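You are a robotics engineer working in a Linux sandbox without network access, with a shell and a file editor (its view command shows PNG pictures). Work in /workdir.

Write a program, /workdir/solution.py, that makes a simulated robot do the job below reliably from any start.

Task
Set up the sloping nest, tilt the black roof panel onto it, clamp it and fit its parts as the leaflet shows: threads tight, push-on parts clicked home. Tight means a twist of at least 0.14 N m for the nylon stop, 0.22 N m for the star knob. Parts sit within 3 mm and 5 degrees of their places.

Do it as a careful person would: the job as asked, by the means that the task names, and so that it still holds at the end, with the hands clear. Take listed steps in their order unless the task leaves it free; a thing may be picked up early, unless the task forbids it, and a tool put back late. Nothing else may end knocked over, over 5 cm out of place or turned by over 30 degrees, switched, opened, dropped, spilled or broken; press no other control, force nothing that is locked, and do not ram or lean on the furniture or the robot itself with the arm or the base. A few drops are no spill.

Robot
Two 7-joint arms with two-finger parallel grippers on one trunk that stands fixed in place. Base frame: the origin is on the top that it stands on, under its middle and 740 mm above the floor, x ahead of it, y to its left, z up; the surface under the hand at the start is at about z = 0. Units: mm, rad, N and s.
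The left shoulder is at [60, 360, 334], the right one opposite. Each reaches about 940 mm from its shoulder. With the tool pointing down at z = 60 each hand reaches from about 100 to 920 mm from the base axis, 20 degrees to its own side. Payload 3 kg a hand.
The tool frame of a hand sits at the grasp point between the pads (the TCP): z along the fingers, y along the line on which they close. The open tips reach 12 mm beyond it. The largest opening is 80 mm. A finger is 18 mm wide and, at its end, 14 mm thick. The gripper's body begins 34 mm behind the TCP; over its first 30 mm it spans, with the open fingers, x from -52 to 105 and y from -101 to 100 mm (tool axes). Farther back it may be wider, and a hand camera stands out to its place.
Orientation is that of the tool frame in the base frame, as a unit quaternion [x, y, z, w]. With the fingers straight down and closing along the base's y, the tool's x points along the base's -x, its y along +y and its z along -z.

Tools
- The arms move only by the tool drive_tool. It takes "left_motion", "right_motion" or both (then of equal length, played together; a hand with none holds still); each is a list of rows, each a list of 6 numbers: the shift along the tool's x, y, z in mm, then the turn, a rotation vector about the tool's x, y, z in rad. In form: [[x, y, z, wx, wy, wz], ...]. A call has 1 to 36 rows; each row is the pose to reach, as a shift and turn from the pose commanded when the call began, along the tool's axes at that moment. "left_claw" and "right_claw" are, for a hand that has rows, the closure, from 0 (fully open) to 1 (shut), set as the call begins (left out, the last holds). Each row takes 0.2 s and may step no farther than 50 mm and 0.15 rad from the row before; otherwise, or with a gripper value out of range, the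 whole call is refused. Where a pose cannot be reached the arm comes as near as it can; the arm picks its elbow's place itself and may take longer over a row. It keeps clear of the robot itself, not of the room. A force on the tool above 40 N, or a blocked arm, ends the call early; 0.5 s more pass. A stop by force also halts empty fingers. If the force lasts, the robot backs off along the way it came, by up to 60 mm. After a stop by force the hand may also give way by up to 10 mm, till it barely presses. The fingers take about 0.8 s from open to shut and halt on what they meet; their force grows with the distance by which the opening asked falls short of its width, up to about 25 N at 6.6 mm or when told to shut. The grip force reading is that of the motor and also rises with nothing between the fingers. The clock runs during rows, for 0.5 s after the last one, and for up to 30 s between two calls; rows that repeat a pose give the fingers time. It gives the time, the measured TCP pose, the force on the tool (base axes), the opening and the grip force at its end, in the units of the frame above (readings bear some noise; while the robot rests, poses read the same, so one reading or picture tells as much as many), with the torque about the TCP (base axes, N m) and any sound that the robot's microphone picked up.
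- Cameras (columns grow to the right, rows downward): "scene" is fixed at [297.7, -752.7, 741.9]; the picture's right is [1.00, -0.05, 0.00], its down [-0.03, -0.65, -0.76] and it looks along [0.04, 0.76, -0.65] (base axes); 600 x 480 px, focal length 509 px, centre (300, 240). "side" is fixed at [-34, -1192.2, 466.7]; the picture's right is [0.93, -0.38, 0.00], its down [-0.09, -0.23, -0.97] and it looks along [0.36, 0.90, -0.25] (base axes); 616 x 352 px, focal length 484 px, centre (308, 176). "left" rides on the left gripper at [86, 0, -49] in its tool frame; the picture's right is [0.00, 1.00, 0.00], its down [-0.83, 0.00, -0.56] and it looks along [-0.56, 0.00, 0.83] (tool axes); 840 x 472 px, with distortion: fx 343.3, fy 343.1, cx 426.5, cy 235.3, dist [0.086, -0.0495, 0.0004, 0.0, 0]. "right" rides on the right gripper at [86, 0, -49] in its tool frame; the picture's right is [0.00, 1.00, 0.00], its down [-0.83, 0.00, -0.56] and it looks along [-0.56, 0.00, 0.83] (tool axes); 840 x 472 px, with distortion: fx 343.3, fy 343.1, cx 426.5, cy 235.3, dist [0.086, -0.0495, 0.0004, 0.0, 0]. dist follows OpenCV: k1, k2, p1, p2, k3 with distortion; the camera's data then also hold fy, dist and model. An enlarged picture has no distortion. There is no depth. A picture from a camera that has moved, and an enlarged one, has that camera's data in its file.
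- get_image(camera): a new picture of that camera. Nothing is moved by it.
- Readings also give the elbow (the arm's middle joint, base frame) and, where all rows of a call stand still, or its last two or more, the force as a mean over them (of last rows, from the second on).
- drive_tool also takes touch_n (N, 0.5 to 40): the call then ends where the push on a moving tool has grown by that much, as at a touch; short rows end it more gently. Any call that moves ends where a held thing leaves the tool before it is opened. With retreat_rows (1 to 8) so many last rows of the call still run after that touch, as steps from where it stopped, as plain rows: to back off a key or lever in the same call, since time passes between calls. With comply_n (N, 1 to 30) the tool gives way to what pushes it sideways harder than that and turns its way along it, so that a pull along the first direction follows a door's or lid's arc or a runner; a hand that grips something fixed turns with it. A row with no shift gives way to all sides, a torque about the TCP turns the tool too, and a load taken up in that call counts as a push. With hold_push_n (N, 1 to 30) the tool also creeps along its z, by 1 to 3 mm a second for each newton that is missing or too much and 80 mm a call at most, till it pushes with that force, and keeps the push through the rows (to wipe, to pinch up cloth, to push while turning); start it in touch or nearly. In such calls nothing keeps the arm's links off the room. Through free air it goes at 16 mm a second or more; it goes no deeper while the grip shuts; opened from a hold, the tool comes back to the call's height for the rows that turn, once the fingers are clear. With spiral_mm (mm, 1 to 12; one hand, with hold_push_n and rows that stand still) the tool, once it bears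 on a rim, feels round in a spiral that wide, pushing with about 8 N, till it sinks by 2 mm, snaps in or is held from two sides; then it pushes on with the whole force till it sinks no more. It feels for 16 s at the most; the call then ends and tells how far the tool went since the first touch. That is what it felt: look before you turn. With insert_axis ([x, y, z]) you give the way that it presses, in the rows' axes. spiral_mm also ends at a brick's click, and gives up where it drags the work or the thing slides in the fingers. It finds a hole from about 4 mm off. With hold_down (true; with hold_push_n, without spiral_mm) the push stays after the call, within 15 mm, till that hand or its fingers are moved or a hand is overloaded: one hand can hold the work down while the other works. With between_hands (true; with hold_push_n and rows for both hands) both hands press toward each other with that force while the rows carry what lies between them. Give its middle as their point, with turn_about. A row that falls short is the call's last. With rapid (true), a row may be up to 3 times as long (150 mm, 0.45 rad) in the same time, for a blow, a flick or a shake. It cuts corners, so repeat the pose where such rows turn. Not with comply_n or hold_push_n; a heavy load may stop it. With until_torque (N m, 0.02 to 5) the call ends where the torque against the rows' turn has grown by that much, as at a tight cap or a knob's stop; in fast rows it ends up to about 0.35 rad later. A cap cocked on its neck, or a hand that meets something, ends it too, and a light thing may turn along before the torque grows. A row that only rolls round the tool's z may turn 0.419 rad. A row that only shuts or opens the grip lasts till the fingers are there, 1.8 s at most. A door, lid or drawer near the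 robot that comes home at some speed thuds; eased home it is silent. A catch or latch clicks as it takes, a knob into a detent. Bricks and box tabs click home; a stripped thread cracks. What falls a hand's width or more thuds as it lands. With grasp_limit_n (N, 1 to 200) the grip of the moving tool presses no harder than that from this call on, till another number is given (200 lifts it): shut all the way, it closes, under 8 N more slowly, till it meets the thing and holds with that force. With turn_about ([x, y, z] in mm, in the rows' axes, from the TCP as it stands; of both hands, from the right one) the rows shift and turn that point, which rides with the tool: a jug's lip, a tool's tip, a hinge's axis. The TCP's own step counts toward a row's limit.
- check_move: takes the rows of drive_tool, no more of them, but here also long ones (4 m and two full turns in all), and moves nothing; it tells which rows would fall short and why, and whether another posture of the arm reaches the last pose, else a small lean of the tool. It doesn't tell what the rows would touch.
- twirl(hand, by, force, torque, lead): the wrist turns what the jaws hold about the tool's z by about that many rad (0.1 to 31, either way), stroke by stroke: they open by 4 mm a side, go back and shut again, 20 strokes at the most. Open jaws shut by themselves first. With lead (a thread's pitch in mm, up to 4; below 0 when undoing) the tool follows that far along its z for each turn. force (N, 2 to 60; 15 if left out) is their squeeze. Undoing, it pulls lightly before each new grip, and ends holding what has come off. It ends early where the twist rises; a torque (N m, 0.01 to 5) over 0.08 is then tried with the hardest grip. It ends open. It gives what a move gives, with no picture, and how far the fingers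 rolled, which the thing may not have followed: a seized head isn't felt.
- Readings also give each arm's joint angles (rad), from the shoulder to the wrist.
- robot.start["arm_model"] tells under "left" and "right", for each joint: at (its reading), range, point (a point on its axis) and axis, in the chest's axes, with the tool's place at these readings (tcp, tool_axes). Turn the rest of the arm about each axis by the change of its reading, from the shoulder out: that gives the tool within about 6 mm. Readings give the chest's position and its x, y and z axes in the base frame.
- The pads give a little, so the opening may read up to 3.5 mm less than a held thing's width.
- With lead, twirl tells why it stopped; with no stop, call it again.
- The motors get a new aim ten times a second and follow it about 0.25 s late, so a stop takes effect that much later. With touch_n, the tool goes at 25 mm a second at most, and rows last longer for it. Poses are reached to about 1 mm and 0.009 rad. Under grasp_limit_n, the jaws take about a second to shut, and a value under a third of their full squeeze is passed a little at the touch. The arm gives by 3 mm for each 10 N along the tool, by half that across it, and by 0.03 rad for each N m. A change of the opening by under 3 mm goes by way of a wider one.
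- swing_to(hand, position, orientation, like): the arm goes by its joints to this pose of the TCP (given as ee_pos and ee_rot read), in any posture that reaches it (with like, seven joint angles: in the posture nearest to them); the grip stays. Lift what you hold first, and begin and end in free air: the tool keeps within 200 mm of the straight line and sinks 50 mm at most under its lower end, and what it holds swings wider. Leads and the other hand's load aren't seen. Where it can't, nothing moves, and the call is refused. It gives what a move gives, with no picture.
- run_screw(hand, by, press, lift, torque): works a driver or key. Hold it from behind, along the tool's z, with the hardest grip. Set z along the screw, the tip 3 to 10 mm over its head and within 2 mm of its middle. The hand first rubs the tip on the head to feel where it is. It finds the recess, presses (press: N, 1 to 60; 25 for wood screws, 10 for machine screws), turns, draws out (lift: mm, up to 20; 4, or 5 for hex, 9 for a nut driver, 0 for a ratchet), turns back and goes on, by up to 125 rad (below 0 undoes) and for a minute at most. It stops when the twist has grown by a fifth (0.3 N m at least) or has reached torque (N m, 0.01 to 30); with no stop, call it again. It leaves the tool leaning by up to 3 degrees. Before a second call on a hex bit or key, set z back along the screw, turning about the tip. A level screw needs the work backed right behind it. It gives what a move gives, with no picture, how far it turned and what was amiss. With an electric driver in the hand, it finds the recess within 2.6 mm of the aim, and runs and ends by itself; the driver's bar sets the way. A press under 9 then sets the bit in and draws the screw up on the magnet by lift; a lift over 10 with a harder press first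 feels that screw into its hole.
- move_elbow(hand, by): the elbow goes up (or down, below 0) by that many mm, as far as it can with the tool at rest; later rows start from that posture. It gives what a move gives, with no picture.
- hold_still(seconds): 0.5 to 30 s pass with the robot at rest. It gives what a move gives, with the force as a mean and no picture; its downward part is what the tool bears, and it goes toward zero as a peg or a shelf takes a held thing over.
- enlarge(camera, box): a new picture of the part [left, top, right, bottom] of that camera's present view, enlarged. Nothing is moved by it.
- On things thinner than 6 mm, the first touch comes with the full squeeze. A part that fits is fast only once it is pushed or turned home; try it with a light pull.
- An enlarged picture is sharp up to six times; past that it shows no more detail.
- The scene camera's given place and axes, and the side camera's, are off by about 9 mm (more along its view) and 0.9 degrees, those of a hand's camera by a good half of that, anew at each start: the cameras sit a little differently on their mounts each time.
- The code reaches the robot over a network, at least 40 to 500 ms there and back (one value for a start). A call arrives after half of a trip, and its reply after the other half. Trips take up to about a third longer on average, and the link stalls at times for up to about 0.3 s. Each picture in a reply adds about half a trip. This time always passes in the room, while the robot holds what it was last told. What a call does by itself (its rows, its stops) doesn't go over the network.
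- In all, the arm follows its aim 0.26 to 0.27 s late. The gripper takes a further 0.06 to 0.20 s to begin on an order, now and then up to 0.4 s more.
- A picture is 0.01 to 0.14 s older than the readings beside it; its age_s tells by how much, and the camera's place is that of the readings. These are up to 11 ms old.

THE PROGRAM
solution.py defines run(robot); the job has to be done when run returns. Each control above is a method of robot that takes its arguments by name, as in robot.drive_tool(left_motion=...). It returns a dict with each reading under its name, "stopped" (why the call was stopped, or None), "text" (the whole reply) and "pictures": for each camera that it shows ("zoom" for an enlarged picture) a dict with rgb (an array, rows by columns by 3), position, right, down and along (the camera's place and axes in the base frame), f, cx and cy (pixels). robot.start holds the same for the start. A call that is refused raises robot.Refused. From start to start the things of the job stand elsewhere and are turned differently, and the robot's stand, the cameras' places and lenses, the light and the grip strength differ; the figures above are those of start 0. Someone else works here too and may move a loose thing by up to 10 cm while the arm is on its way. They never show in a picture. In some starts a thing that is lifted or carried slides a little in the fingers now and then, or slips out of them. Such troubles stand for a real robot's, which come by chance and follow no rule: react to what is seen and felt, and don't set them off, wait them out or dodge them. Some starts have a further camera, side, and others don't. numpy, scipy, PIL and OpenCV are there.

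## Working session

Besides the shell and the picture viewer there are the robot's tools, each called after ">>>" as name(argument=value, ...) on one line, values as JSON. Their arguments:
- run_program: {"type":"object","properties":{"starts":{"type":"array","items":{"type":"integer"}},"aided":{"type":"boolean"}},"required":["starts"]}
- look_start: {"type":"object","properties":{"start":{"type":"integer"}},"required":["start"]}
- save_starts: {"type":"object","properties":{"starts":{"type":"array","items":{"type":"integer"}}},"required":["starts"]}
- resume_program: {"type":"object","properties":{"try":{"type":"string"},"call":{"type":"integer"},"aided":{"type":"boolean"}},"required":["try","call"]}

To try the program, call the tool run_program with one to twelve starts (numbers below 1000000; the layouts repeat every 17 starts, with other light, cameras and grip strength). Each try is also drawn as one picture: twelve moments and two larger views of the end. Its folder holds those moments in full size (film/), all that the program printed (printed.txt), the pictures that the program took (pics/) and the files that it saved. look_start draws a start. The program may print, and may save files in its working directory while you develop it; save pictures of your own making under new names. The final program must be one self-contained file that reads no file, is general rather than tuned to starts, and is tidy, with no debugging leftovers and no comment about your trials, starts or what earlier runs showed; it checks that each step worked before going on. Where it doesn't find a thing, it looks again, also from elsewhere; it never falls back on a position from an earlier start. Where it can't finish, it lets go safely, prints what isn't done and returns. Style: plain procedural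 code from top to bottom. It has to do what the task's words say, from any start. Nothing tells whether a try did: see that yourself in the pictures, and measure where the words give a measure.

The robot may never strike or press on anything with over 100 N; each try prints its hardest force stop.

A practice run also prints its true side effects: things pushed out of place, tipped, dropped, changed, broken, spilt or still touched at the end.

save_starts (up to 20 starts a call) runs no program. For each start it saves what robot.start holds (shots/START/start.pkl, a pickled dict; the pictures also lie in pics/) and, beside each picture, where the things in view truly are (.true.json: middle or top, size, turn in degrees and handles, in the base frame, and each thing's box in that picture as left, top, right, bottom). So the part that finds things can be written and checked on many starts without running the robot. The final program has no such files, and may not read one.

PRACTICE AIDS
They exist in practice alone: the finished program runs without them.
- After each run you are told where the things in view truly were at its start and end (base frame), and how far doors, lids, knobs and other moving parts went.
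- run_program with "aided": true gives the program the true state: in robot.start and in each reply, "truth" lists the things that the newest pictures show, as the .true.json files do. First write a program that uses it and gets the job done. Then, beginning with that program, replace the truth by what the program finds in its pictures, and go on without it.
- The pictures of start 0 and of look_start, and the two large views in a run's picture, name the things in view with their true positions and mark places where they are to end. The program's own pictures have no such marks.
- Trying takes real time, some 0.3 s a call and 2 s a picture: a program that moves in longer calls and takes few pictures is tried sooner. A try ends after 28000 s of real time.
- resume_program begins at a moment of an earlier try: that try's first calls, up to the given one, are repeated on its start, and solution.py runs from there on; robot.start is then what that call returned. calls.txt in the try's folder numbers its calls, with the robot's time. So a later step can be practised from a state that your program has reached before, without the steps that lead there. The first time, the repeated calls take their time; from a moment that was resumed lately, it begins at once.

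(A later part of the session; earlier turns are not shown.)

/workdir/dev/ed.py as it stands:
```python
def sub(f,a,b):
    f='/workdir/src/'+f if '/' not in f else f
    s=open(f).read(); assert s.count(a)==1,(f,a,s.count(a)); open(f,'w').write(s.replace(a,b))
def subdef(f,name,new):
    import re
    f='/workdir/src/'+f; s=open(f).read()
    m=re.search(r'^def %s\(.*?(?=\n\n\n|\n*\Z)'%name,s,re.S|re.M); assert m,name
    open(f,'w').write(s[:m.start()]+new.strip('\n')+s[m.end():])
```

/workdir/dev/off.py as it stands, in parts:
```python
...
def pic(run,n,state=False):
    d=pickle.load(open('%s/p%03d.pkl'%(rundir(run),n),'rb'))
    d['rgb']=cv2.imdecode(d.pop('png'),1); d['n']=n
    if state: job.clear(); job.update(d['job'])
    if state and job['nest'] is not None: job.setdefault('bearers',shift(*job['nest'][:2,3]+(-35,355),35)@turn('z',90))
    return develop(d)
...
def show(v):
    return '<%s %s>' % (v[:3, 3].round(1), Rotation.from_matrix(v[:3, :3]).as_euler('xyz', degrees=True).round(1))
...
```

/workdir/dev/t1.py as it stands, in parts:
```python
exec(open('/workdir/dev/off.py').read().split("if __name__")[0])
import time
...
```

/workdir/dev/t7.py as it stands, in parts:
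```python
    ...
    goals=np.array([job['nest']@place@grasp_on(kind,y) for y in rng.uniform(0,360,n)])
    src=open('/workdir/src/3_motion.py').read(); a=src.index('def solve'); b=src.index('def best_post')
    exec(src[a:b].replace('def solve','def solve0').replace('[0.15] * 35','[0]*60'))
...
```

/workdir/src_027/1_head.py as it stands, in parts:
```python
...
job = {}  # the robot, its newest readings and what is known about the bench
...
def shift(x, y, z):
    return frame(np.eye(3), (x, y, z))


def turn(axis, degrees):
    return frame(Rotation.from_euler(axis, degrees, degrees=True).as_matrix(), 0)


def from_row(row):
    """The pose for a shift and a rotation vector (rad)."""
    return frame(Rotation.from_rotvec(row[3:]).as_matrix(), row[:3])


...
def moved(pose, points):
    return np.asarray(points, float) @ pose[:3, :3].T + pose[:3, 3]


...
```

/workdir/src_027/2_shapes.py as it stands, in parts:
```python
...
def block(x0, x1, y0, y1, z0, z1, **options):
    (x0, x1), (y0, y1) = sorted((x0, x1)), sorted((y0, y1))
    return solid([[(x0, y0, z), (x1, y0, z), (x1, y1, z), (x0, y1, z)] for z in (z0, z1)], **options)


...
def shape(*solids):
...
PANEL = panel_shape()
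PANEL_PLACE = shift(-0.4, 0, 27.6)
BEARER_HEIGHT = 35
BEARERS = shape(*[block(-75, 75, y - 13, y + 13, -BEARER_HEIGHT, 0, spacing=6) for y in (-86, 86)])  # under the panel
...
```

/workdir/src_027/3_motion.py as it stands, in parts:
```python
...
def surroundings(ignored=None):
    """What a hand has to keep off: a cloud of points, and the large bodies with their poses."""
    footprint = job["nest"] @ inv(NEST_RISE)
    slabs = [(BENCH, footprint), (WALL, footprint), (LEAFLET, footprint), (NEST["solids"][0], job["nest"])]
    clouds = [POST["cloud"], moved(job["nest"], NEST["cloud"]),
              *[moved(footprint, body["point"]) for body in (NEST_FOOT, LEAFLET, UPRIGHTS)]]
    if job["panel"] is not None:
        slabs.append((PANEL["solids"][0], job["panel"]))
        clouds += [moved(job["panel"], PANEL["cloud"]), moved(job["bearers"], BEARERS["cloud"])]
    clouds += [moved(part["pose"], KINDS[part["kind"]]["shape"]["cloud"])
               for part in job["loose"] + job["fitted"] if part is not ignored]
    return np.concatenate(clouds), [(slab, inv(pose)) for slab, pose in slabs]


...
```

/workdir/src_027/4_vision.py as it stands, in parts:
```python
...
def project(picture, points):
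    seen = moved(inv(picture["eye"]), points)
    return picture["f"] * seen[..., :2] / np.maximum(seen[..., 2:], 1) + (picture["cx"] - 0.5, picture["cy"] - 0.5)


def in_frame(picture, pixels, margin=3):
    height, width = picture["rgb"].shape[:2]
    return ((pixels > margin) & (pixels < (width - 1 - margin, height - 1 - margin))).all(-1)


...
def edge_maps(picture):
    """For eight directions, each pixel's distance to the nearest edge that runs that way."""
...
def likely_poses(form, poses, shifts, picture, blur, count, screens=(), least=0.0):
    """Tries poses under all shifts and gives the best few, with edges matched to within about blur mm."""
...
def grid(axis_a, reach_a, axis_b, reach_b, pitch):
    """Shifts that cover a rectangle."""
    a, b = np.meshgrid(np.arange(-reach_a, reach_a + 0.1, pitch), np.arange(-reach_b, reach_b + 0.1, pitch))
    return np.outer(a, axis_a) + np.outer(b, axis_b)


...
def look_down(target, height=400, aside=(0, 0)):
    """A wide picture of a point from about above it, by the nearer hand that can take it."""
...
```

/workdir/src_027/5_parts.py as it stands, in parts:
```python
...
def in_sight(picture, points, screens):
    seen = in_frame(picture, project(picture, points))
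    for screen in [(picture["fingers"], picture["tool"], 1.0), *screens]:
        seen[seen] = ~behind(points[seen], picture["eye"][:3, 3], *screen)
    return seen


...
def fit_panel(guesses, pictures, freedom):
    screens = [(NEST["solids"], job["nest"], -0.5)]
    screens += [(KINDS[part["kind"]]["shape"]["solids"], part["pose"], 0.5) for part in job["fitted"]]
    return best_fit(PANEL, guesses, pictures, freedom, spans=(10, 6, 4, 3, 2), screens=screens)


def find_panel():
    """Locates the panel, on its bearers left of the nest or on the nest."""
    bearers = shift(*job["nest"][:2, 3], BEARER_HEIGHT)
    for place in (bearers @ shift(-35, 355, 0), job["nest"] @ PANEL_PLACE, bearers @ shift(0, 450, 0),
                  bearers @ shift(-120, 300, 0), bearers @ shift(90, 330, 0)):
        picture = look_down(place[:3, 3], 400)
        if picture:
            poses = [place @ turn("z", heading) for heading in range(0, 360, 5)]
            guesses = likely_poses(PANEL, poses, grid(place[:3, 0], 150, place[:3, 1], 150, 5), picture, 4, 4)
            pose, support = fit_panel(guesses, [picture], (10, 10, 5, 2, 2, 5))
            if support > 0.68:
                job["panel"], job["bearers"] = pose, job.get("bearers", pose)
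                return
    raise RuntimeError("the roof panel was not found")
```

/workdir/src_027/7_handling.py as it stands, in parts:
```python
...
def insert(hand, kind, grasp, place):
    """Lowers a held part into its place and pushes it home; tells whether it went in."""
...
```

View /workdir/v/a.png

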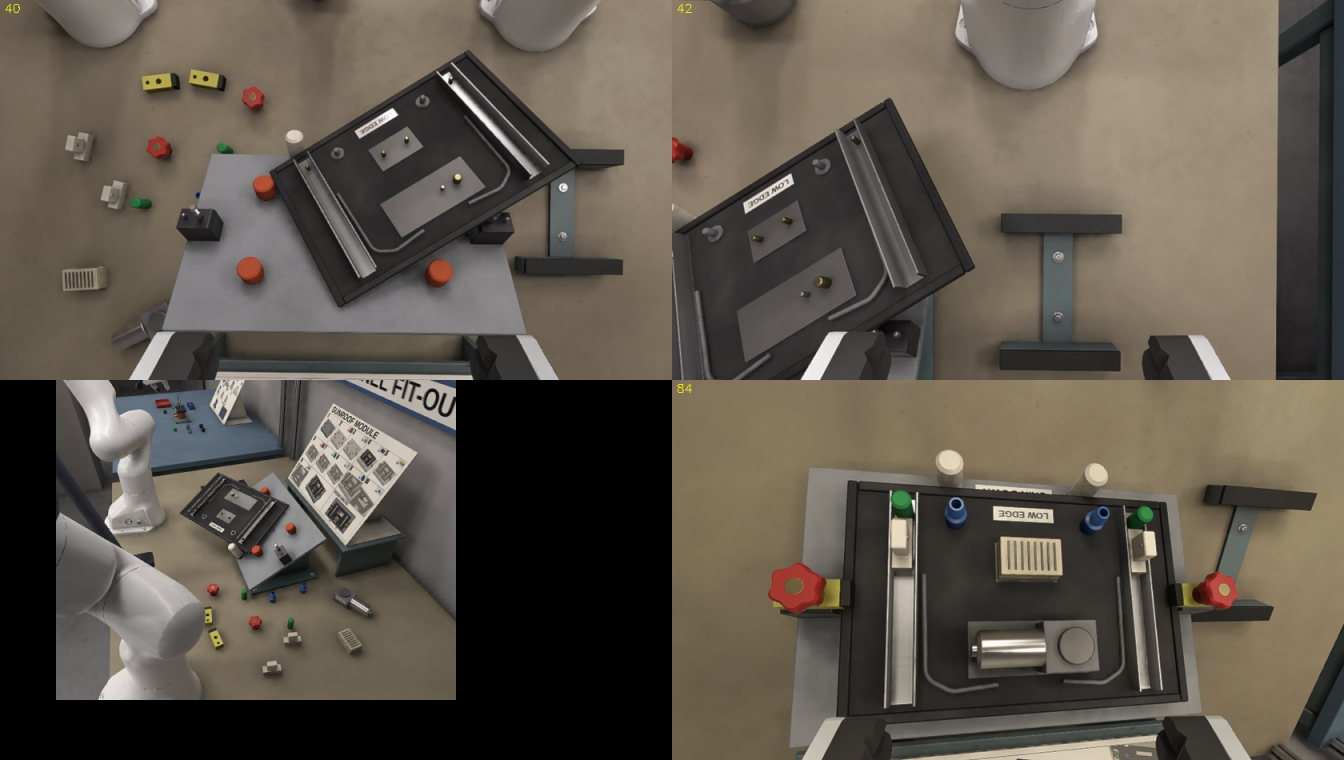

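```bash
cd /workdir && python - <<'EOF'
import sys,re; sys.path.insert(0,'/workdir/dev')
from ed import *
subdef('5_parts.py','find_panel','''
def panel_scores(rows, picture, blur):
    """How well the panel's outline and rails match a picture's edges, to about blur pixels, in some poses (rows)."""
    axes = Rotation.from_rotvec(rows[:, 3:] * (1, 1, 0)) * Rotation.from_rotvec(rows[:, 3:] * (0, 0, 1))
    pixels, onward = (project(picture, points @ axes.inv().as_matrix() + rows[:, None, :3])
                      for points in (PANEL_LINES["point"], PANEL_LINES["point"] + PANEL_LINES["way"]))
    inside, (dx, dy) = in_frame(picture, pixels), np.moveaxis(onward - pixels, -1, 0)
    u, v = np.moveaxis(np.round(pixels * inside[..., None]).astype(int), -1, 0)
    misses = edge_maps(picture)[np.round(np.arctan2(-dx, dy) * 8 / np.pi).astype(int) % 8, v, u]
    return (inside / (1 + (np.minimum(misses, 99) / blur) ** 2)).mean(1)


def fallen_panel(place, picture):
    """Guesses for a panel that lies near a place at any slant; it scatters poses, then again round the best ones."""
    spread = np.array([150, 150, 90, 0.6, 0.6, np.pi])
    rows = np.r_[place[:2, 3], 90, 0, 0, 0] + spread * job["dice"].uniform(-1, 1, (40, 4000, 6))
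    for share in np.geomspace(0.1, 0.005, 12):
        best = np.array([some[panel_scores(some, picture, 2 + 120 * share).argmax()] for some in rows])
        rows = job["dice"].normal(best[:, None], np.outer(np.linspace(0, share, 300), spread * (1, 1, 3, 4, 4, 0.4)))
    return [from_row(row * (1, 1, 1, 1, 1, 0)) @ turn("z", np.degrees(row[5]) + flip)
            for row in best[np.argsort(-panel_scores(best, picture, 2))[:4]] for flip in (0, 180)]


def find_panel():
    """Locates the panel, on its bearers left of the nest, on the nest or fallen between them."""
    bearers = shift(*job["nest"][:2, 3], BEARER_HEIGHT)
    for place in (bearers @ shift(-35, 355, 0), job["nest"] @ PANEL_PLACE, bearers @ shift(-120, 200, 0),
                  bearers @ shift(0, 450, 0), bearers @ shift(-120, 400, 0), bearers @ shift(90, 330, 0)):
        picture = look_down(place[:3, 3], 400)
        if picture:
            poses = [place @ turn("z", heading) for heading in range(0, 360, 5)]
            guesses = likely_poses(PANEL, poses, grid(place[:3, 0], 150, place[:3, 1], 150, 5), picture, 4, 4)
            pose, support = fit_panel(guesses, [picture], (10, 10, 5, 2, 2, 5))
            if support < 0.68:
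                pose, support = fit_panel(fallen_panel(place, picture), [picture], (10, 10, 10, 5, 5, 5))
            if support >= 0.68:
                job["panel"], job["bearers"] = pose, job.get("bearers", pose)
                return
    raise RuntimeError("the roof panel was not found")
''')
sub('2_shapes.py','PANEL_PLACE = ','''PANEL_LINES = shape(*[block(-x, x, y0, y1, z - 0.1, z, spacing=20, foot=False)  # its outline and rails
                      for x, y0, y1, z in ((105, -160, 160, 6), (90, 98, 122, 21), (90, -122, -98, 21))])
PANEL_PLACE = ''')
EOF
cat > dev/t30.py <<'EOF'
"""RUN n...: search for a fallen panel"""
exec(open('/workdir/dev/off.py').read().split("if __name__")[0])
import time
for n in map(int,sys.argv[2:]):
    p=pic(sys.argv[1],n,True); e=p['eye']; place=shift(*(e[:3,3]+400*e[:3,2]))
    for seed in range(3):
        job['dice']=np.random.default_rng(seed); t=time.process_time(); g=fallen_panel(place,p)
        fits=[fit_panel([x],[p],(10,10,10,5,5,5)) for x in g]; pose,s=max(fits,key=lambda f:f[1])
        print(n,show(pose),np.round([f[1] for f in fits],2),'%.1fs'%(time.process_time()-t))
EOF
python dev/t30.py 027_start308 39 40 41 42 43
```

```text
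39 <[389.6 264.5  -9.3] [ -4.4  47.4 177.2]> [0.19 0.15 0.17 0.18 0.2  0.16 0.12 0.11] 4.7s
39 <[389.6 264.5  -8.9] [ -4.5  47.5 177.2]> [0.18 0.18 0.12 0.13 0.19 0.2  0.2  0.19] 4.8s
39 <[ 400.   295.3 -108.3] [-28.1   6.4   0.7]> [0.13 0.14 0.12 0.12 0.12 0.11 0.17 0.18] 4.6s
40 <[347.3 130.3 126. ] [  1.5 -21.8  31.3]> [0.89 0.51 0.53 0.35 0.38 0.32 0.35 0.49] 4.6s
40 <[347.2 130.3 125.7] [  0.9 -21.7  31.5]> [0.49 0.31 0.33 0.5  0.37 0.63 0.36 0.81] 4.4s
40 <[347.2 130.4 125. ] [  0.2 -21.6  31.6]> [0.5  0.32 0.77 0.37 0.5  0.35 0.3  0.45] 4.5s
41 <[403.9 320.  -55.9] [ 2.1  1.1 -0.2]> [0.19 0.18 0.16 0.18 0.19 0.16 0.16 0.15] 4.5s
41 <[404.9 391.3  -8.9] [ 41.7   1.  -90. ]> [0.1  0.09 0.12 0.13 0.1  0.09 0.11 0.13] 4.5s
41 <[404.9 319.2 -56. ] [-0.8  7.9 -0. ]> [0.17 0.18 0.14 0.14 0.16 0.15 0.12 0.13] 4.6s
42 <[364.3 196.5   1.2] [-17.7  66.1 -91.3]> [0.24 0.24 0.37 0.34 0.11 0.11 0.13 0.12] 4.3s
42 <[295.2 189.9  38.4] [ -65.9  -22.3 -164.8]> [0.39 0.45 0.34 0.37 0.18 0.14 0.12 0.16] 4.2s
42 <[319.3 213.8  47.2] [ -72.8    4.3 -157.2]> [0.42 0.4  0.58 0.57 0.19 0.18 0.5  0.51] 4.1s
43 <[353.6 264.1   5.9] [ -2.2 -40.3  -4.9]> [0.13 0.13 0.14 0.14 0.12 0.12 0.1  0.13] 4.4s
43 <[458.5 226.7 153.9] [ 32.1  33.7 -83.7]> [0.19 0.18 0.13 0.14 0.13 0.14 0.12 0.12] 4.3s
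43 <[416.  216.2 153.1] [-47.5  28.8 145.9]> [0.31 0.29 0.14 0.13 0.13 0.12 0.13 0.14] 4.3s
```

```bash
cd /workdir && python - <<'EOF'
import sys,re; sys.path.insert(0,'/workdir/dev')
from ed import *
subdef('5_parts.py','panel_scores','''
def panel_scores(rows, picture, blur):
    """How dark a picture is on the panel in some poses (shift, tilt, heading), and how near its edges are in pixels."""
    axes = Rotation.from_rotvec(rows[:, 3:] * (1, 1, 0)) * Rotation.from_rotvec(rows[:, 3:] * (0, 0, 1))
    pixels, onward, skin = (project(picture, points @ axes.inv().as_matrix() + rows[:, None, :3]) for points in (
        PANEL_LINES["point"], PANEL_LINES["point"] + PANEL_LINES["way"], PANEL_SKIN))
    (u, v), (skin_u, skin_v) = (np.moveaxis(np.round(spots * in_frame(picture, spots)[..., None]).astype(int), -1, 0)
                                for spots in (pixels, skin))
    dx, dy = np.moveaxis(onward - pixels, -1, 0)
    misses = edge_maps(picture)[np.round(np.arctan2(-dx, dy) * 8 / np.pi).astype(int) % 8, v, u]
    dark = (picture["rgb"][skin_v, skin_u, 1] < 0.65 * job["grey"][picture["hand"]][1]) & (skin_u > 0)
    return dark.mean(1) * ((u > 0) / (1 + (np.minimum(misses, 99) / blur) ** 2)).mean(1)
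''')
subdef('5_parts.py','fallen_panel','''
def fallen_panel(place, picture):
    """Guesses for a panel that lies near a place at any slant; it scatters poses, then again round the best ones."""
    middle, spread = np.r_[place[:2, 3], 100, 0, 0, 0], np.array([170, 170, 100, 0.8, 0.8, np.pi])
    rows = middle + spread * job["dice"].uniform(-1, 1, (40, 4000, 6))
    for share in np.geomspace(0.12, 0.005, 24):
        best = np.array([some[panel_scores(some, picture, 2 + 100 * share).argmax()] for some in rows])
        rows = job["dice"].normal(best[:, None], np.outer(np.linspace(0, share, 300), spread * (1, 1, 3, 4, 4, 0.4)))
        rows = np.clip(rows, middle - spread, middle + spread)
    return [from_row(row * (1, 1, 1, 1, 1, 0)) @ turn("z", np.degrees(row[5]) + flip)
            for row in best[np.argsort(-panel_scores(best, picture, 2))[:4]] for flip in (0, 180)]
''')
sub('2_shapes.py','PANEL_PLACE = ','''PANEL_SKIN = np.array(list(product((-95, 0, 95), (-145, -80, 80, 145), [4])))  # where nothing covers its black
PANEL_PLACE = ''')
EOF
python dev/t30.py 027_start308 39 40 42 43; python dev/t30.py 027_start308 14;  python dev/t30.py 026_start305 14; grep -m1 find_panel.*look$ runs/027_start308/log.txt
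```

```text
39 <[387.6 279.4  -2.1] [   5.5   43.5 -176.9]> [0.14 0.15 0.13 0.14 0.1  0.09 0.15 0.13] 6.9s
39 <[387.6 278.8  -6.9] [   6.2   42.7 -176.7]> [0.1  0.09 0.11 0.13 0.12 0.12 0.14 0.15] 6.9s
39 <[369.6 230.5 148.2] [ -44.8  -20.6 -172.6]> [0.09 0.08 0.12 0.13 0.12 0.11 0.12 0.13] 7.8s
40 <[347.3 130.6 125.6] [ -1.8 -22.3  32.1]> [0.32 0.37 0.5  0.32 0.63 0.36 0.37 0.55] 6.9s
40 <[347.4 130.6 123.6] [ -1.6 -21.8  31.8]> [0.52 0.36 0.56 0.36 0.36 0.58 0.5  0.36] 6.6s
40 <[347.3 130.3 126. ] [  1.5 -21.8  31.3]> [0.51 0.89 0.32 0.52 0.35 0.55 0.31 0.36] 6.7s
42 <[344.7 186.4  21.3] [ 46.6 -17.5  32.8]> [0.22 0.22 0.22 0.22 0.21 0.19 0.2  0.2 ] 6.4s
42 <[345.2 184.2  15.7] [ -46.6   16.7 -146.8]> [0.22 0.21 0.23 0.22 0.19 0.2  0.21 0.19] 6.6s
42 <[346.9 184.2  13.9] [ -46.4   17.7 -146.7]> [0.22 0.22 0.22 0.22 0.2  0.22 0.23 0.22] 6.8s
43 <[399.3 205.5 137.2] [-54.4  16.  134. ]> [0.4  0.39 0.22 0.27 0.31 0.31 0.6  0.62] 6.7s
43 <[357.9 210.   97.6] [-54.9  -6.6 120. ]> [0.48 0.47 0.16 0.16 0.36 0.34 0.37 0.36] 6.3s
43 <[385.1 213.6 126.6] [-55.6   6.5 127.3]> [0.15 0.15 0.61 0.6  0.22 0.24 0.36 0.35] 6.4s
14 <[394.5 404.7  35.1] [ 0.   0.2 90.1]> [0.94 0.54 0.54 0.94 0.94 0.54 0.94 0.54] 7.0s
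14 <[394.5 404.7  35.1] [ 0.   0.2 90.1]> [0.54 0.94 0.54 0.94 0.94 0.54 0.94 0.54] 7.0s
14 <[394.5 404.7  35.1] [ 0.   0.2 90.1]> [0.54 0.94 0.54 0.94 0.54 0.94 0.94 0.54] 6.9s
14 <[395.6 405.   35. ] [-0.1  0.2 90.1]> [0.94 0.54 0.94 0.54 0.94 0.54 0.94 0.55] 7.5s
14 <[395.6 405.   35. ] [-0.1  0.2 90.1]> [0.54 0.94 0.54 0.94 0.54 0.94 0.94 0.54] 7.3s
14 <[395.6 405.   35. ] [-0.1  0.2 90.1]> [0.54 0.94 0.54 0.94 0.94 0.54 0.54 0.94] 7.2s
54 PIC 14 build/find_panel/look_down/look
```

```bash
cd /workdir && python - <<'EOF'
import sys,re; sys.path.insert(0,'/workdir/dev')
from ed import *
subdef('5_parts.py','fallen_panel','''
def fit_fallen_panel(place, picture):
    """Fits a panel that lies near a place at any slant; it scatters poses, then again round the best ones."""
    middle, spread = np.r_[place[:2, 3], 100, 0, 0, 0], np.array([170, 170, 100, 0.8, 0.8, np.pi])
    rows = middle + spread * job["dice"].uniform(-1, 1, (40, 4000, 6))
    for share in np.geomspace(0.12, 0.005, 24):
        best = np.array([some[panel_scores(some, picture, 2 + 100 * share).argmax()] for some in rows])
        rows = job["dice"].normal(best[:, None], np.outer(np.linspace(0, share, 300), spread * (1, 1, 3, 4, 4, 0.4)))
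        rows = np.clip(rows, middle - spread, middle + spread)
    guesses = [from_row(row * (1, 1, 1, 1, 1, 0)) @ from_row(row * (0, 0, 0, 0, 0, 1))
               for row in best[np.argsort(-panel_scores(best, picture, 2))[:4]]]
    for step in (5, 2.5, 1, 0):
        pose, support = fit_panel(guesses, [picture], (10, 10, 10, 5, 5, 5))
        guesses = [pose @ turn("xyz", angles) for angles in product((0, -step, step), (0, -step, step), (0, 180))]
    return pose, support * in_sight(picture, moved(pose, PANEL["cloud"]), []).mean()
''')
sub('5_parts.py','fit_panel(fallen_panel(place, picture), [picture], (10, 10, 10, 5, 5, 5))','fit_fallen_panel(place, picture)')
sub('3_motion.py','''    if job["panel"] is not None:
        slabs.append((PANEL["solids"][0], job["panel"]))
        clouds += [moved(job["panel"], PANEL["cloud"]), moved(job["bearers"], BEARERS["cloud"])]
''','''    if job["panel"] is not None:
        clouds.append(moved(job["bearers"], BEARERS["cloud"]))
        if ignored is not PANEL:
            slabs.append((PANEL["solids"][0], job["panel"]))
            clouds.append(moved(job["panel"], PANEL["cloud"]))
''')
EOF
cat > dev/t30.py <<'EOF'
"""RUN n...: search for a fallen panel"""
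exec(open('/workdir/dev/off.py').read().split("if __name__")[0])
import time
for n in map(int,sys.argv[2:]):
    p=pic(sys.argv[1],n,True); e=p['eye']; place=shift(*(e[:3,3]+400*e[:3,2]))
    for seed in range(3):
        job['dice']=np.random.default_rng(seed); t=time.process_time(); pose,s=fit_fallen_panel(place,p)
        print(n,show(pose),round(s,2),'%.1fs'%(time.process_time()-t))
EOF
python dev/t30.py 027_start308 40 42 43; sed -n '/def gaps_around/,/return gaps/p' src/3_motion.py
```

```text
40 <[347.3 130.3 126. ] [  1.5 -21.8  31.3]> 0.89 12.0s
40 <[347.3 130.3 126. ] [  1.5 -21.8  31.3]> 0.89 12.0s
40 <[347.3 130.3 126. ] [  1.5 -21.8  31.3]> 0.89 11.6s
42 <[335.5 188.5  28.3] [ 48.6 -18.3  30.5]> 0.31 9.5s
42 <[329.  195.3  36. ] [ -51.7   17.2 -149.8]> 0.3 9.2s
42 <[329.4 194.8  34.6] [ -51.6   16.9 -149.8]> 0.32 9.3s
43 <[391.1 193.5 128.1] [-54.5  15.1 133.4]> 0.71 7.8s
43 <[347.6 205.5  83.7] [-55.7  -5.7 119. ]> 0.69 7.6s
43 <[387.7 215.7 131.2] [-55.5   7.8 128.2]> 0.63 8.0s
def gaps_around(boxes, pose, around):
    """The gaps from some boxes, given in the axes of a pose, to the surroundings."""
    (cloud, slabs), boxes = around, np.array(boxes, float)
    corners = moved(pose, boxes[:, [(x, y, z) for x in (0, 1) for y in (2, 3) for z in (4, 5)]].reshape(-1, 3))
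    points = moved(inv(pose), cloud)
    gaps = box_gaps(boxes, points[(np.abs(points - (25, 0, -55)) < (110, 125, 125)).all(1)]).min(1, initial=99)
    for slab, into_slab in slabs:
        gaps = np.minimum(gaps, outside(slab, moved(into_slab, corners)).reshape(-1, 8).min(1))
    return gaps
```

```bash
cd /workdir && ls && wc -l src/*.py && cat mk.sh mkr.sh && cat src/1_head.py src/8_panel.py
```

```text
__pycache__
dev
mk.sh
mkr.sh
pics
runs
shots
solution.py
src
src_017
src_021
src_023
src_026
src_027
start0
v
    65 src/1_head.py
   185 src/2_shapes.py
   352 src/3_motion.py
   279 src/4_vision.py
   239 src/5_parts.py
   310 src/6_grasps.py
   299 src/7_handling.py
    78 src/8_panel.py
    59 src/9_run.py
    67 src/debug.py
     1 src/t_all.py
    46 src/t_stress.py
     8 src/t_survey.py
    20 src/t_x.py
  2008 total
#!/bin/bash
# usage: mk.sh test_file   (dev build)   |  mk.sh final
cd /workdir/src
if [ "$1" = final ]; then cat [0-9]_*.py > ../solution.py; else cat [0-9]_*.py $1 debug.py > ../solution.py; fi
python -m py_compile ../solution.py && python -m pyflakes ../solution.py 2>/dev/null | head
#!/bin/bash
# usage: mkr.sh test_file run picture_number   (dev build that resumes with the job's state at that picture)
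cd /workdir && ./mk.sh $1 && python - "$2" "$3" <<'PY'
import sys,pickle,base64,zlib
d=pickle.load(open('runs/%s/p%03d.pkl'%(sys.argv[1],int(sys.argv[2])),'rb'))
j={k:v for k,v in d['job'].items()}
st=pickle.load(open('shots/0/start.pkl','rb'))
open('solution.py','a').write('''
def restore(robot):
    import base64,zlib
    job.update(pickle.loads(zlib.decompress(base64.b64decode(%r)))); job['robot']=robot; job['heard']=job['heard'] if isinstance(job['heard'],dict) else dict(pop=0,snap=sum('snaps' in KINDS[p['kind']] for p in job['fitted'])); _n[1]=%d
    command('hold_still',seconds=0.5)
'''%(base64.b64encode(zlib.compress(pickle.dumps(j))),d['call']))
print('resume at call',d['call'],d['stack'])
PY
"""Builds the sunroof module in the order of its leaflet.

Everything is located by fitting its known shape to the edges in the hand cameras' pictures.
Poses are 4 x 4 matrices in the base frame; lengths are in mm and angles in degrees unless noted.
"""
from itertools import product

import cv2
import numpy as np
from numpy.linalg import inv, norm
from scipy.optimize import least_squares
from scipy.spatial import KDTree
from scipy.spatial.transform import Rotation

HANDS = ("left", "right")
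job = {}  # the robot, its newest readings and what is known about the bench


# ---------------------------------------------------------------- poses

def unit(v):
    return v / np.maximum(norm(v, axis=-1, keepdims=True), 1e-9)


def frame(axes, origin):
    pose = np.eye(4)
    pose[:3, :3], pose[:3, 3] = axes, origin
    return pose


def shift(x, y, z):
    return frame(np.eye(3), (x, y, z))


def turn(axis, degrees):
    return frame(Rotation.from_euler(axis, degrees, degrees=True).as_matrix(), 0)


def from_row(row):
    """The pose for a shift and a rotation vector (rad)."""
    return frame(Rotation.from_rotvec(row[3:]).as_matrix(), row[:3])


def to_row(pose):
    return np.r_[pose[:3, 3], Rotation.from_matrix(pose[:3, :3]).as_rotvec()]


def moved(pose, points):
    return np.asarray(points, float) @ pose[:3, :3].T + pose[:3, 3]


def apart(a, b):
    """Distance and angle between two poses."""
    row = to_row(inv(a) @ b)
    return norm(row[:3]), np.degrees(norm(row[3:]))


def lean(a, b):
    """Angle between the z axes of two poses."""
    return np.degrees(np.arccos(np.clip(a[:3, 2] @ b[:3, 2], -1, 1)))


DOWN = turn("y", 180)


# ---------------------------------------------------------------- the panel

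# One finger on the motor's dowel and one on the high edge: the firm hold that is nearest to the panel's middle.
PANEL_GRASP = shift(44, 19, 6.3) @ turn("y", 6) @ turn("z", -90) @ DOWN @ shift(0, 30.5, -12)
PANEL_WIDTH = 61


def panel_in_place(pictures):
    """Measures the panel's pose on the nest; tells whether it lies where it should."""
    place = job["nest"] @ PANEL_PLACE
    pose, support = fit_panel([place], pictures, (5, 5, 5, 2, 2, 2))
    if support < 0.6:
        return False
    job["panel"] = pose
    return np.less(apart(pose, place), (2.5, 1.5)).all()


def lift_panel(hand):
    """Takes hold of the panel and lifts it a little; tells whether it is in the hand."""
    goal = job["panel"] @ PANEL_GRASP
    make_room(hand, job["nest"] @ PANEL_PLACE @ PANEL_GRASP)
    set_fingers(hand, PANEL_WIDTH + SPARE)
    postures, slack = postures_for(hand, [hover(goal)])
    if slack[0] < 0 or not travel(hand, postures[0]):
        raise RuntimeError("the roof panel is out of reach")
    pose, support = fit_panel([job["panel"]], [photograph(hand)], (2, 2, 1, 0.3, 0.3, 1))
    if support < 0.55 or not reach(hand, pose @ PANEL_GRASP @ shift(0, 0, -15), pace=5, touch_n=6):
        return False
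    drive(hand, pose @ PANEL_GRASP @ shift(0, 0, 2), 1.5, touch_n=2.5)
    if apart(tool(hand), pose @ PANEL_GRASP)[0] < 3.5:
        set_fingers(hand, 0)
    if abs(opening(hand) - PANEL_WIDTH) > 3:
        return False
    return drive(hand, pose @ shift(0, 0, 15), 3, PANEL_GRASP) and holding(hand)


def carry_panel(hand):
    """Turns and tilts the held panel beside the nest, then brings it over the pads; tells whether it got there."""
    start, nest = tool(hand) @ inv(PANEL_GRASP), job["nest"]
    aside, (_, left, height) = nest @ shift(60, 430, 80), moved(inv(nest), start[:3, 3])
    if left < 200:
        way = [(shift(*nest[:3, 2] * max(0, 80 - height)) @ start, 5)]
    else:
        way = [(frame(start[:3, :3], (*aside[:2, 3], 100)), 10), (aside, 18), (nest @ shift(60, 0, 80), 14)]
    way.append((nest @ shift(6, 0, 72), 10))
    return all(drive(hand, pose, pace, PANEL_GRASP) and holding(hand) for pose, pace in way)


def lay_panel(hand):
    """Lowers the held panel between the clamp posts onto the pads and against the stops."""
    place, expected = job["nest"] @ PANEL_PLACE, tool(hand) @ inv(PANEL_GRASP)
    pose, support = fit_panel([expected], [photograph(hand, moved(expected, PANEL["cloud"]))], (2, 2, 2, 2, 2, 2))
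    grasp = inv(pose) @ tool(hand) if support > 0.55 else PANEL_GRASP
    reach(hand, place @ shift(3, 0, 36) @ grasp, 0.7, 6)
    drive(hand, place @ shift(2.5, 0, 4), 3, grasp, touch_n=4)
    drive(hand, place @ shift(0.3, 0, 2), 1, grasp, touch_n=4)
    drive(hand, place @ shift(0, 0, -3), 1, grasp, touch_n=6)


def place_panel():
    """Tilts the panel onto the nest and sees that it lies against the stops."""
    hand = "left"
    for _ in range(6):
        carried = lift_panel(hand) and carry_panel(hand)
        if carried:
            lay_panel(hand)
        elif holding(hand):
            lower(hand)
        set_fingers(hand, PANEL_WIDTH + SPARE)
        drive(hand, hover(tool(hand)), 12)
        if carried:
            job["panel"] = job["nest"] @ PANEL_PLACE
            if panel_in_place(nest_views()):
                return
        find_panel()
    raise RuntimeError("the roof panel could not be laid on the nest")
```

```bash
cd /workdir && cat src/5_parts.py
```

```text
# ---------------------------------------------------------------- finding the parts

def middle_of(part):
    return moved(part["pose"], KINDS[part["kind"]]["shape"]["middle"])


def surfaces():
    """What parts may lie on, the uppermost first: each surface's pose, and half its length and width."""
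    panel = [] if job["panel"] is None else [(job["panel"] @ shift(0, 0, 4), (105, 160))]
    return panel + [(job["nest"], (130, 204)), (shift(*job["nest"][:2, 3], 0), (440, 720))]


def ground(point):
    """The pose of the surface under a point."""
    for surface, extent in surfaces():
        *along, height = (point - surface[:3, 3]) @ surface[:3, :3]
        if height > 0 and (np.abs(along) < extent).all():
            break
    return surface


def large_screens():
    """The large bodies that may hide any place: solids, their pose and a margin."""
    screens = [(NEST["solids"][:1], job["nest"], -0.5), (TRUNK, np.eye(4), 0),
               ([LEAFLET, *NEST_FOOT["solids"]], job["nest"] @ inv(NEST_RISE), 0)]
    if job["panel"] is not None:
        screens += [(PANEL["solids"][:1], job["panel"], -0.5), (BEARERS["solids"], job["bearers"], 2)]
    return screens


def screens_at(point, ignored=None):
    """The known things that may hide something at a point."""
    screens = [(NEST["solids"], job["nest"], -0.5)]
    if job["panel"] is not None:
        screens.append((PANEL["solids"], job["panel"], -0.5))
    screens += [(KINDS[part["kind"]]["shape"]["solids"], part["pose"], 0.5)
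                for part in job["loose"] + job["fitted"] if part is not ignored]
    near = [([body for body in solids if norm(moved(pose, body["point"]) - point, axis=1).min() < 70], pose, grow)
            for solids, pose, grow in screens]
    return large_screens() + [screen for screen in near if screen[0]]


def in_sight(picture, points, screens):
    seen = in_frame(picture, project(picture, points))
    for screen in [(picture["fingers"], picture["tool"], 1.0), *screens]:
        seen[seen] = ~behind(points[seen], picture["eye"][:3, 3], *screen)
    return seen


def tinted(picture, colour):
    """Which pixels have a colour."""
    if "chroma" not in picture:
        level = np.log((cv2.GaussianBlur(picture["rgb"].astype(np.float32), (0, 0), 1.5) + 8)
                       / (job["grey"][picture["hand"]] + 8))
        picture["chroma"] = level[..., 0] - level[..., 1] + 1j * (level[..., 2] - level[..., 1])
        picture["lightness"] = picture["rgb"][..., 1] / (cv2.medianBlur(picture["rgb"][..., 1].copy(), 151) + 1.0)
    if colour not in picture:
        hue, spread, least, most, lightness = colour
        off_hue = np.abs((np.angle(picture["chroma"], deg=True) - hue + 180) % 360 - 180)
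        saturation = np.abs(picture["chroma"])
        picture[colour] = np.float32((off_hue <= spread) & (saturation >= least) & (saturation <= most)
                                     & (picture["lightness"] >= lightness))
    return picture[colour]


def share_tinted(pictures, colour, points, screens):
    """The share of some points that show in a colour, of those that are in sight."""
    tints = np.concatenate([sample(picture, tinted(picture, colour), points[in_sight(picture, points, screens)])
                            for picture in pictures])
    return tints.sum() / max(len(tints), 0.2 * len(points))


def fit_part(kind, guesses, pictures, freedom, axes, screens, tint=0.2):
    """A part's best pose near some guesses, and its match (0 to 1); tint is the share that must show its colour."""
    form = KINDS[kind]["shape"]
    pose, support = best_fit(form, guesses, pictures, freedom, axes=axes, screens=screens)
    if support == 0:
        return pose, 0.0
    inner = moved(pose, form["inner"])
    return pose, support * min(1.0, share_tinted(pictures, KINDS[kind]["colour"], inner, screens) / tint)


def resting(kind, tip):
    """The pose of a part that is tipped in some way and touches a surface, with its middle over the origin."""
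    form = KINDS[kind]["shape"]
    return shift(*-moved(tip, form["middle"])[:2], -moved(tip, form["point"])[:, 2].min()) @ tip


def attitudes(kind):
    """The ways a part can rest, upright first, each in all its headings."""
    alike, tips = KINDS[kind]["alike"], [np.eye(4), turn("x", 180), turn("y", 90), *KINDS[kind].get("propped", ())]
    if len(alike) <= 2:
        tips += [turn("y", -90), turn("x", 90), turn("x", -90)]
    return [[turn("z", heading) @ resting(kind, tip)
             for heading in range(0, 360 // len(alike) if abs(tip[2, 2]) > 0.99 else 360, 5 if kind == "motor" else 10)]
            for tip in tips]


def promising(kind, middles, picture, on_bench):
    """At which points a picture has a part's colour, edges all round and, if so expected, the bench near by."""
    size = KINDS[kind]["shape"]["size"]
    maps, scale = edge_maps(picture), picture["f"] / (picture["eye"][2, 3] - middles[:, 2].mean())
    hopeful = ((np.maximum(maps[:4], maps[4:]).min(0) < min(size, 20) * scale)
               & (cv2.blur(tinted(picture, KINDS[kind]["colour"]), (15, 15)) > 0.35))
    if on_bench:
        hopeful &= cv2.blur(tinted(picture, BENCH_COLOUR), (int(3 * size * scale),) * 2) > 0.2
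    return sample(picture, hopeful, middles) & in_frame(picture, project(picture, middles))


def sightings(kind, poses, surface, extent, pictures):
    """Where on a surface the pictures show a part in one of some poses, with how well each matches."""
    form, (x, y, z), on_bench = KINDS[kind]["shape"], surface[:3, :3].T, surface[2, 3] == 0
    rise = z * moved(poses[0], form["middle"])[2]
    middles = surface[:3, 3] + grid(x, extent[0], y, extent[1], 3) + rise
    hopes = np.array([promising(kind, middles, picture, on_bench) for picture in pictures])
    middles, hopes = middles[hopes.any(0)], hopes[:, hopes.any(0)]
    steepness = np.array([unit(picture["eye"][:3, 3] - middles)[:, 2] * in_sight(picture, middles, large_screens())
                          * in_frame(picture, project(picture, middles), 15) for picture in pictures])
    chosen = np.flatnonzero(hopes[steepness.argmax(0), np.arange(len(middles))] & steepness.any(0))
    tiles = np.floor(middles[chosen] / 48) @ (1000, 1, 0)
    found = []
    for tile in np.unique(tiles):
        i = chosen[tiles == tile]
        centre = i[len(i) // 2]
        views = [pictures[k] for k in np.argsort(-steepness[:, centre])[:3] if steepness[k, centre] > 0]
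        guesses = likely_poses(form, frame(surface[:3, :3], middles[centre] - rise) @ poses,
                               middles[i] - middles[centre], views[0], 2.5, 4, large_screens()[:1], least=0.45)
        if guesses:
            screens = screens_at(middles[centre])
            guesses = likely_poses(form, guesses, grid(x, 4, y, 4, 0.8), views[0], 1, 3, screens)
            pose, match = fit_part(kind, guesses, views, (5, 5, 0.02, 0.02, 0.02, 10), surface, screens, 0.4)
            if match > 0.35:
                around = circle(form["size"] + 10, 0)["corners"] + moved(pose, form["middle"])
                trust = min(1.0, share_tinted(views, BENCH_COLOUR, around, screens) / 0.65) if on_bench else 0.8
                shown = max(in_sight(view, moved(pose, form["cloud"]), screens).mean() for view in views)
                found.append(dict(kind=kind, pose=pose, match=match * shown * trust))
    return found


def missing():
    """The kinds of the parts whose whereabouts are not known, once for each part."""
    kinds = [kind for kind, _ in NEST_STEPS + CLAMP_STEPS + PANEL_STEPS]
    for part in job["loose"] + job["fitted"]:
        kinds.remove(part["kind"])
    return kinds


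def overlap(part, known):
    """Whether a part would lie in a known one; if their colours differ, it may have nudged that one a little."""
    spec, known_spec = KINDS[part["kind"]], KINDS[known["kind"]]
    points = moved(inv(known["pose"]) @ part["pose"], spec["shape"]["inner"])
    depth = 0 if spec["colour"] == known_spec["colour"] else 5
    return any(outside(body, points).min() < -depth for body in known_spec["shape"]["solids"])


def discover(pictures, strays):
    """Adds to the loose parts those missing ones that the pictures show, the large ones first.

    Without strays it takes only those that plainly stand upright on the bench.
    """
    for kind in sorted(set(missing()), key=lambda kind: (-np.ptp(KINDS[kind]["shape"]["cloud"][:, 0]), kind)):
        cases = product(attitudes(kind), surfaces()) if strays else [(attitudes(kind)[0], surfaces()[-1])]
        found = [part for poses, surface in cases for part in sightings(kind, poses, *surface, pictures)
                 if part["match"] > (0.38 if strays else 0.52)]
        for part in sorted(found, key=lambda part: -part["match"] - 0.08 * (part["pose"][2, 2] > 0.99)):
            if kind in missing() and not any(overlap(part, known) for known in job["loose"] + job["fitted"]):
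                job["loose"].append(part)


def survey():
    """Looks for the missing parts: where one was lost, then over the bench from high up, from nearer and wider."""
    nest = job["nest"][:3, 3] * (1, 1, 0)
    usual = nest + [(-190, 130, 0), (-190, -130, 0), (-190, -390, 0), (-20, -400, 0), (130, -350, 0)]
    wider = nest + [(-230, 300, 0), (-60, 420, 0), (130, 380, 0), (-300, 0, 0), (-60, -580, 0), (250, -480, 0)]
    nearby = [] if job["lost_at"] is None else [job["lost_at"] * (1, 1, 0)]
    job["lost_at"], pictures = None, []
    for places, views in ((nearby, [(380, (-70, 60)), (240, (0, 0))]), (usual, [(400, (0, 0))]),
                          (usual, [(300, (-30, -60))]), (wider, [(400, (0, 0))])):
        if missing() and len(places):
            pictures += filter(None, [look_down(place, *view) for place, view in product(places, views)])
            if pictures and len(missing()) > 4:
                discover(pictures, strays=False)
            if pictures:
                discover(pictures, strays=True)


def fit_panel(guesses, pictures, freedom):
    screens = [(NEST["solids"], job["nest"], -0.5)]
    screens += [(KINDS[part["kind"]]["shape"]["solids"], part["pose"], 0.5) for part in job["fitted"]]
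    return best_fit(PANEL, guesses, pictures, freedom, spans=(10, 6, 4, 3, 2), screens=screens)


def panel_scores(rows, picture, blur):
    """How dark a picture is on the panel in some poses (shift, tilt, heading), and how near its edges are in pixels."""
    axes = Rotation.from_rotvec(rows[:, 3:] * (1, 1, 0)) * Rotation.from_rotvec(rows[:, 3:] * (0, 0, 1))
    pixels, onward, skin = (project(picture, points @ axes.inv().as_matrix() + rows[:, None, :3]) for points in (
        PANEL_LINES["point"], PANEL_LINES["point"] + PANEL_LINES["way"], PANEL_SKIN))
    (u, v), (skin_u, skin_v) = (np.moveaxis(np.round(spots * in_frame(picture, spots)[..., None]).astype(int), -1, 0)
                                for spots in (pixels, skin))
    dx, dy = np.moveaxis(onward - pixels, -1, 0)
    misses = edge_maps(picture)[np.round(np.arctan2(-dx, dy) * 8 / np.pi).astype(int) % 8, v, u]
    dark = (picture["rgb"][skin_v, skin_u, 1] < 0.65 * job["grey"][picture["hand"]][1]) & (skin_u > 0)
    return dark.mean(1) * ((u > 0) / (1 + (np.minimum(misses, 99) / blur) ** 2)).mean(1)


def fit_fallen_panel(place, picture):
    """Fits a panel that lies near a place at any slant; it scatters poses, then again round the best ones."""
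    middle, spread = np.r_[place[:2, 3], 100, 0, 0, 0], np.array([170, 170, 100, 0.8, 0.8, np.pi])
    rows = middle + spread * job["dice"].uniform(-1, 1, (40, 4000, 6))
    for share in np.geomspace(0.12, 0.005, 24):
        best = np.array([some[panel_scores(some, picture, 2 + 100 * share).argmax()] for some in rows])
        rows = job["dice"].normal(best[:, None], np.outer(np.linspace(0, share, 300), spread * (1, 1, 3, 4, 4, 0.4)))
        rows = np.clip(rows, middle - spread, middle + spread)
    guesses = [from_row(row * (1, 1, 1, 1, 1, 0)) @ from_row(row * (0, 0, 0, 0, 0, 1))
               for row in best[np.argsort(-panel_scores(best, picture, 2))[:4]]]
    for step in (5, 2.5, 1, 0):
        pose, support = fit_panel(guesses, [picture], (10, 10, 10, 5, 5, 5))
        guesses = [pose @ turn("xyz", angles) for angles in product((0, -step, step), (0, -step, step), (0, 180))]
    return pose, support * in_sight(picture, moved(pose, PANEL["cloud"]), []).mean()


def find_panel():
    """Locates the panel, on its bearers left of the nest, on the nest or fallen between them."""
    bearers = shift(*job["nest"][:2, 3], BEARER_HEIGHT)
    for place in (bearers @ shift(-35, 355, 0), job["nest"] @ PANEL_PLACE, bearers @ shift(-120, 200, 0),
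                  bearers @ shift(0, 450, 0), bearers @ shift(-120, 400, 0), bearers @ shift(90, 330, 0)):
        picture = look_down(place[:3, 3], 400)
        if picture:
            poses = [place @ turn("z", heading) for heading in range(0, 360, 5)]
            guesses = likely_poses(PANEL, poses, grid(place[:3, 0], 150, place[:3, 1], 150, 5), picture, 4, 4)
            pose, support = fit_panel(guesses, [picture], (10, 10, 5, 2, 2, 5))
            if support < 0.68:
                pose, support = fit_fallen_panel(place, picture)
            if support >= 0.68:
                job["panel"], job["bearers"] = pose, job.get("bearers", pose)
                return
    raise RuntimeError("the roof panel was not found")
```

```bash
cd /workdir && cat src/9_run.py
```

```text
# ---------------------------------------------------------------- the job

def begin(robot):
    start = robot.start
    job.clear()
    job.update(robot=robot, readings=start, nest=None, panel=None, loose=[], fitted=[], lost_at=None,
               heard=dict(snap=0, pop=0), grey={}, shut={}, failed=[], dice=np.random.default_rng(0),
               arm={hand: read_arm(start, hand) for hand in HANDS},
               mount_error={hand: np.eye(4) for hand in HANDS})
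    job["mount"] = {hand: inv(tool(hand)) @ camera_pose(start["pictures"][hand]) for hand in HANDS}
    job["lens"] = {hand: dict(f=picture["f"], cx=picture["cx"], cy=picture["cy"], size=picture["rgb"].shape[1::-1])
                   for hand, picture in start["pictures"].items()}


def build():
    """Goes through the leaflet's steps, and looks the finished module over."""
    find_nest()
    calibrate()
    find_panel()
    survey()
    for kind, place in NEST_STEPS:
        fit(kind, job["nest"] @ place)
    place_panel()
    for kind, place in CLAMP_STEPS:
        fit(kind, job["nest"] @ place)
    if not panel_in_place(nest_views()):
        raise RuntimeError("the roof panel shifted while it was clamped")
    for kind, place in PANEL_STEPS:
        fit(kind, job["panel"] @ place)
    pictures = nest_views()
    if not panel_in_place(pictures):
        raise RuntimeError("the roof panel shifted while its parts were fitted")
    if unclicked() > 0:
        raise RuntimeError("a push-on part popped out and did not click home again")
    for part in job["fitted"]:
        if part["kind"] != "rest pad" and height_seen(part, pictures) != 0:
            raise RuntimeError(f"a {part['kind']} was not seen in its place at the last look")


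def stand_clear(hand):
    """Puts down whatever a hand still holds, and takes the arm out of the way."""
    if holding(hand):
        lower(hand)
        set_fingers(hand, opening(hand) + 2 * SPARE)
        drive(hand, hover(tool(hand)), 12)
    if job["nest"] is not None:
        travel(hand, parked(hand, job["nest"][:3, 3])[0])


def run(robot):
    begin(robot)
    try:
        build()
        print("The module is built.")
    except (RuntimeError, robot.Refused) as trouble:
        steps = [kind for kind, _ in NEST_STEPS + CLAMP_STEPS + PANEL_STEPS][len(job["fitted"]):]
        print(f"Not finished: {trouble}. Not fitted: {', '.join(steps) or 'nothing'}.")
    for hand in sorted(HANDS, key=holding, reverse=True):
        stand_clear(hand)
```

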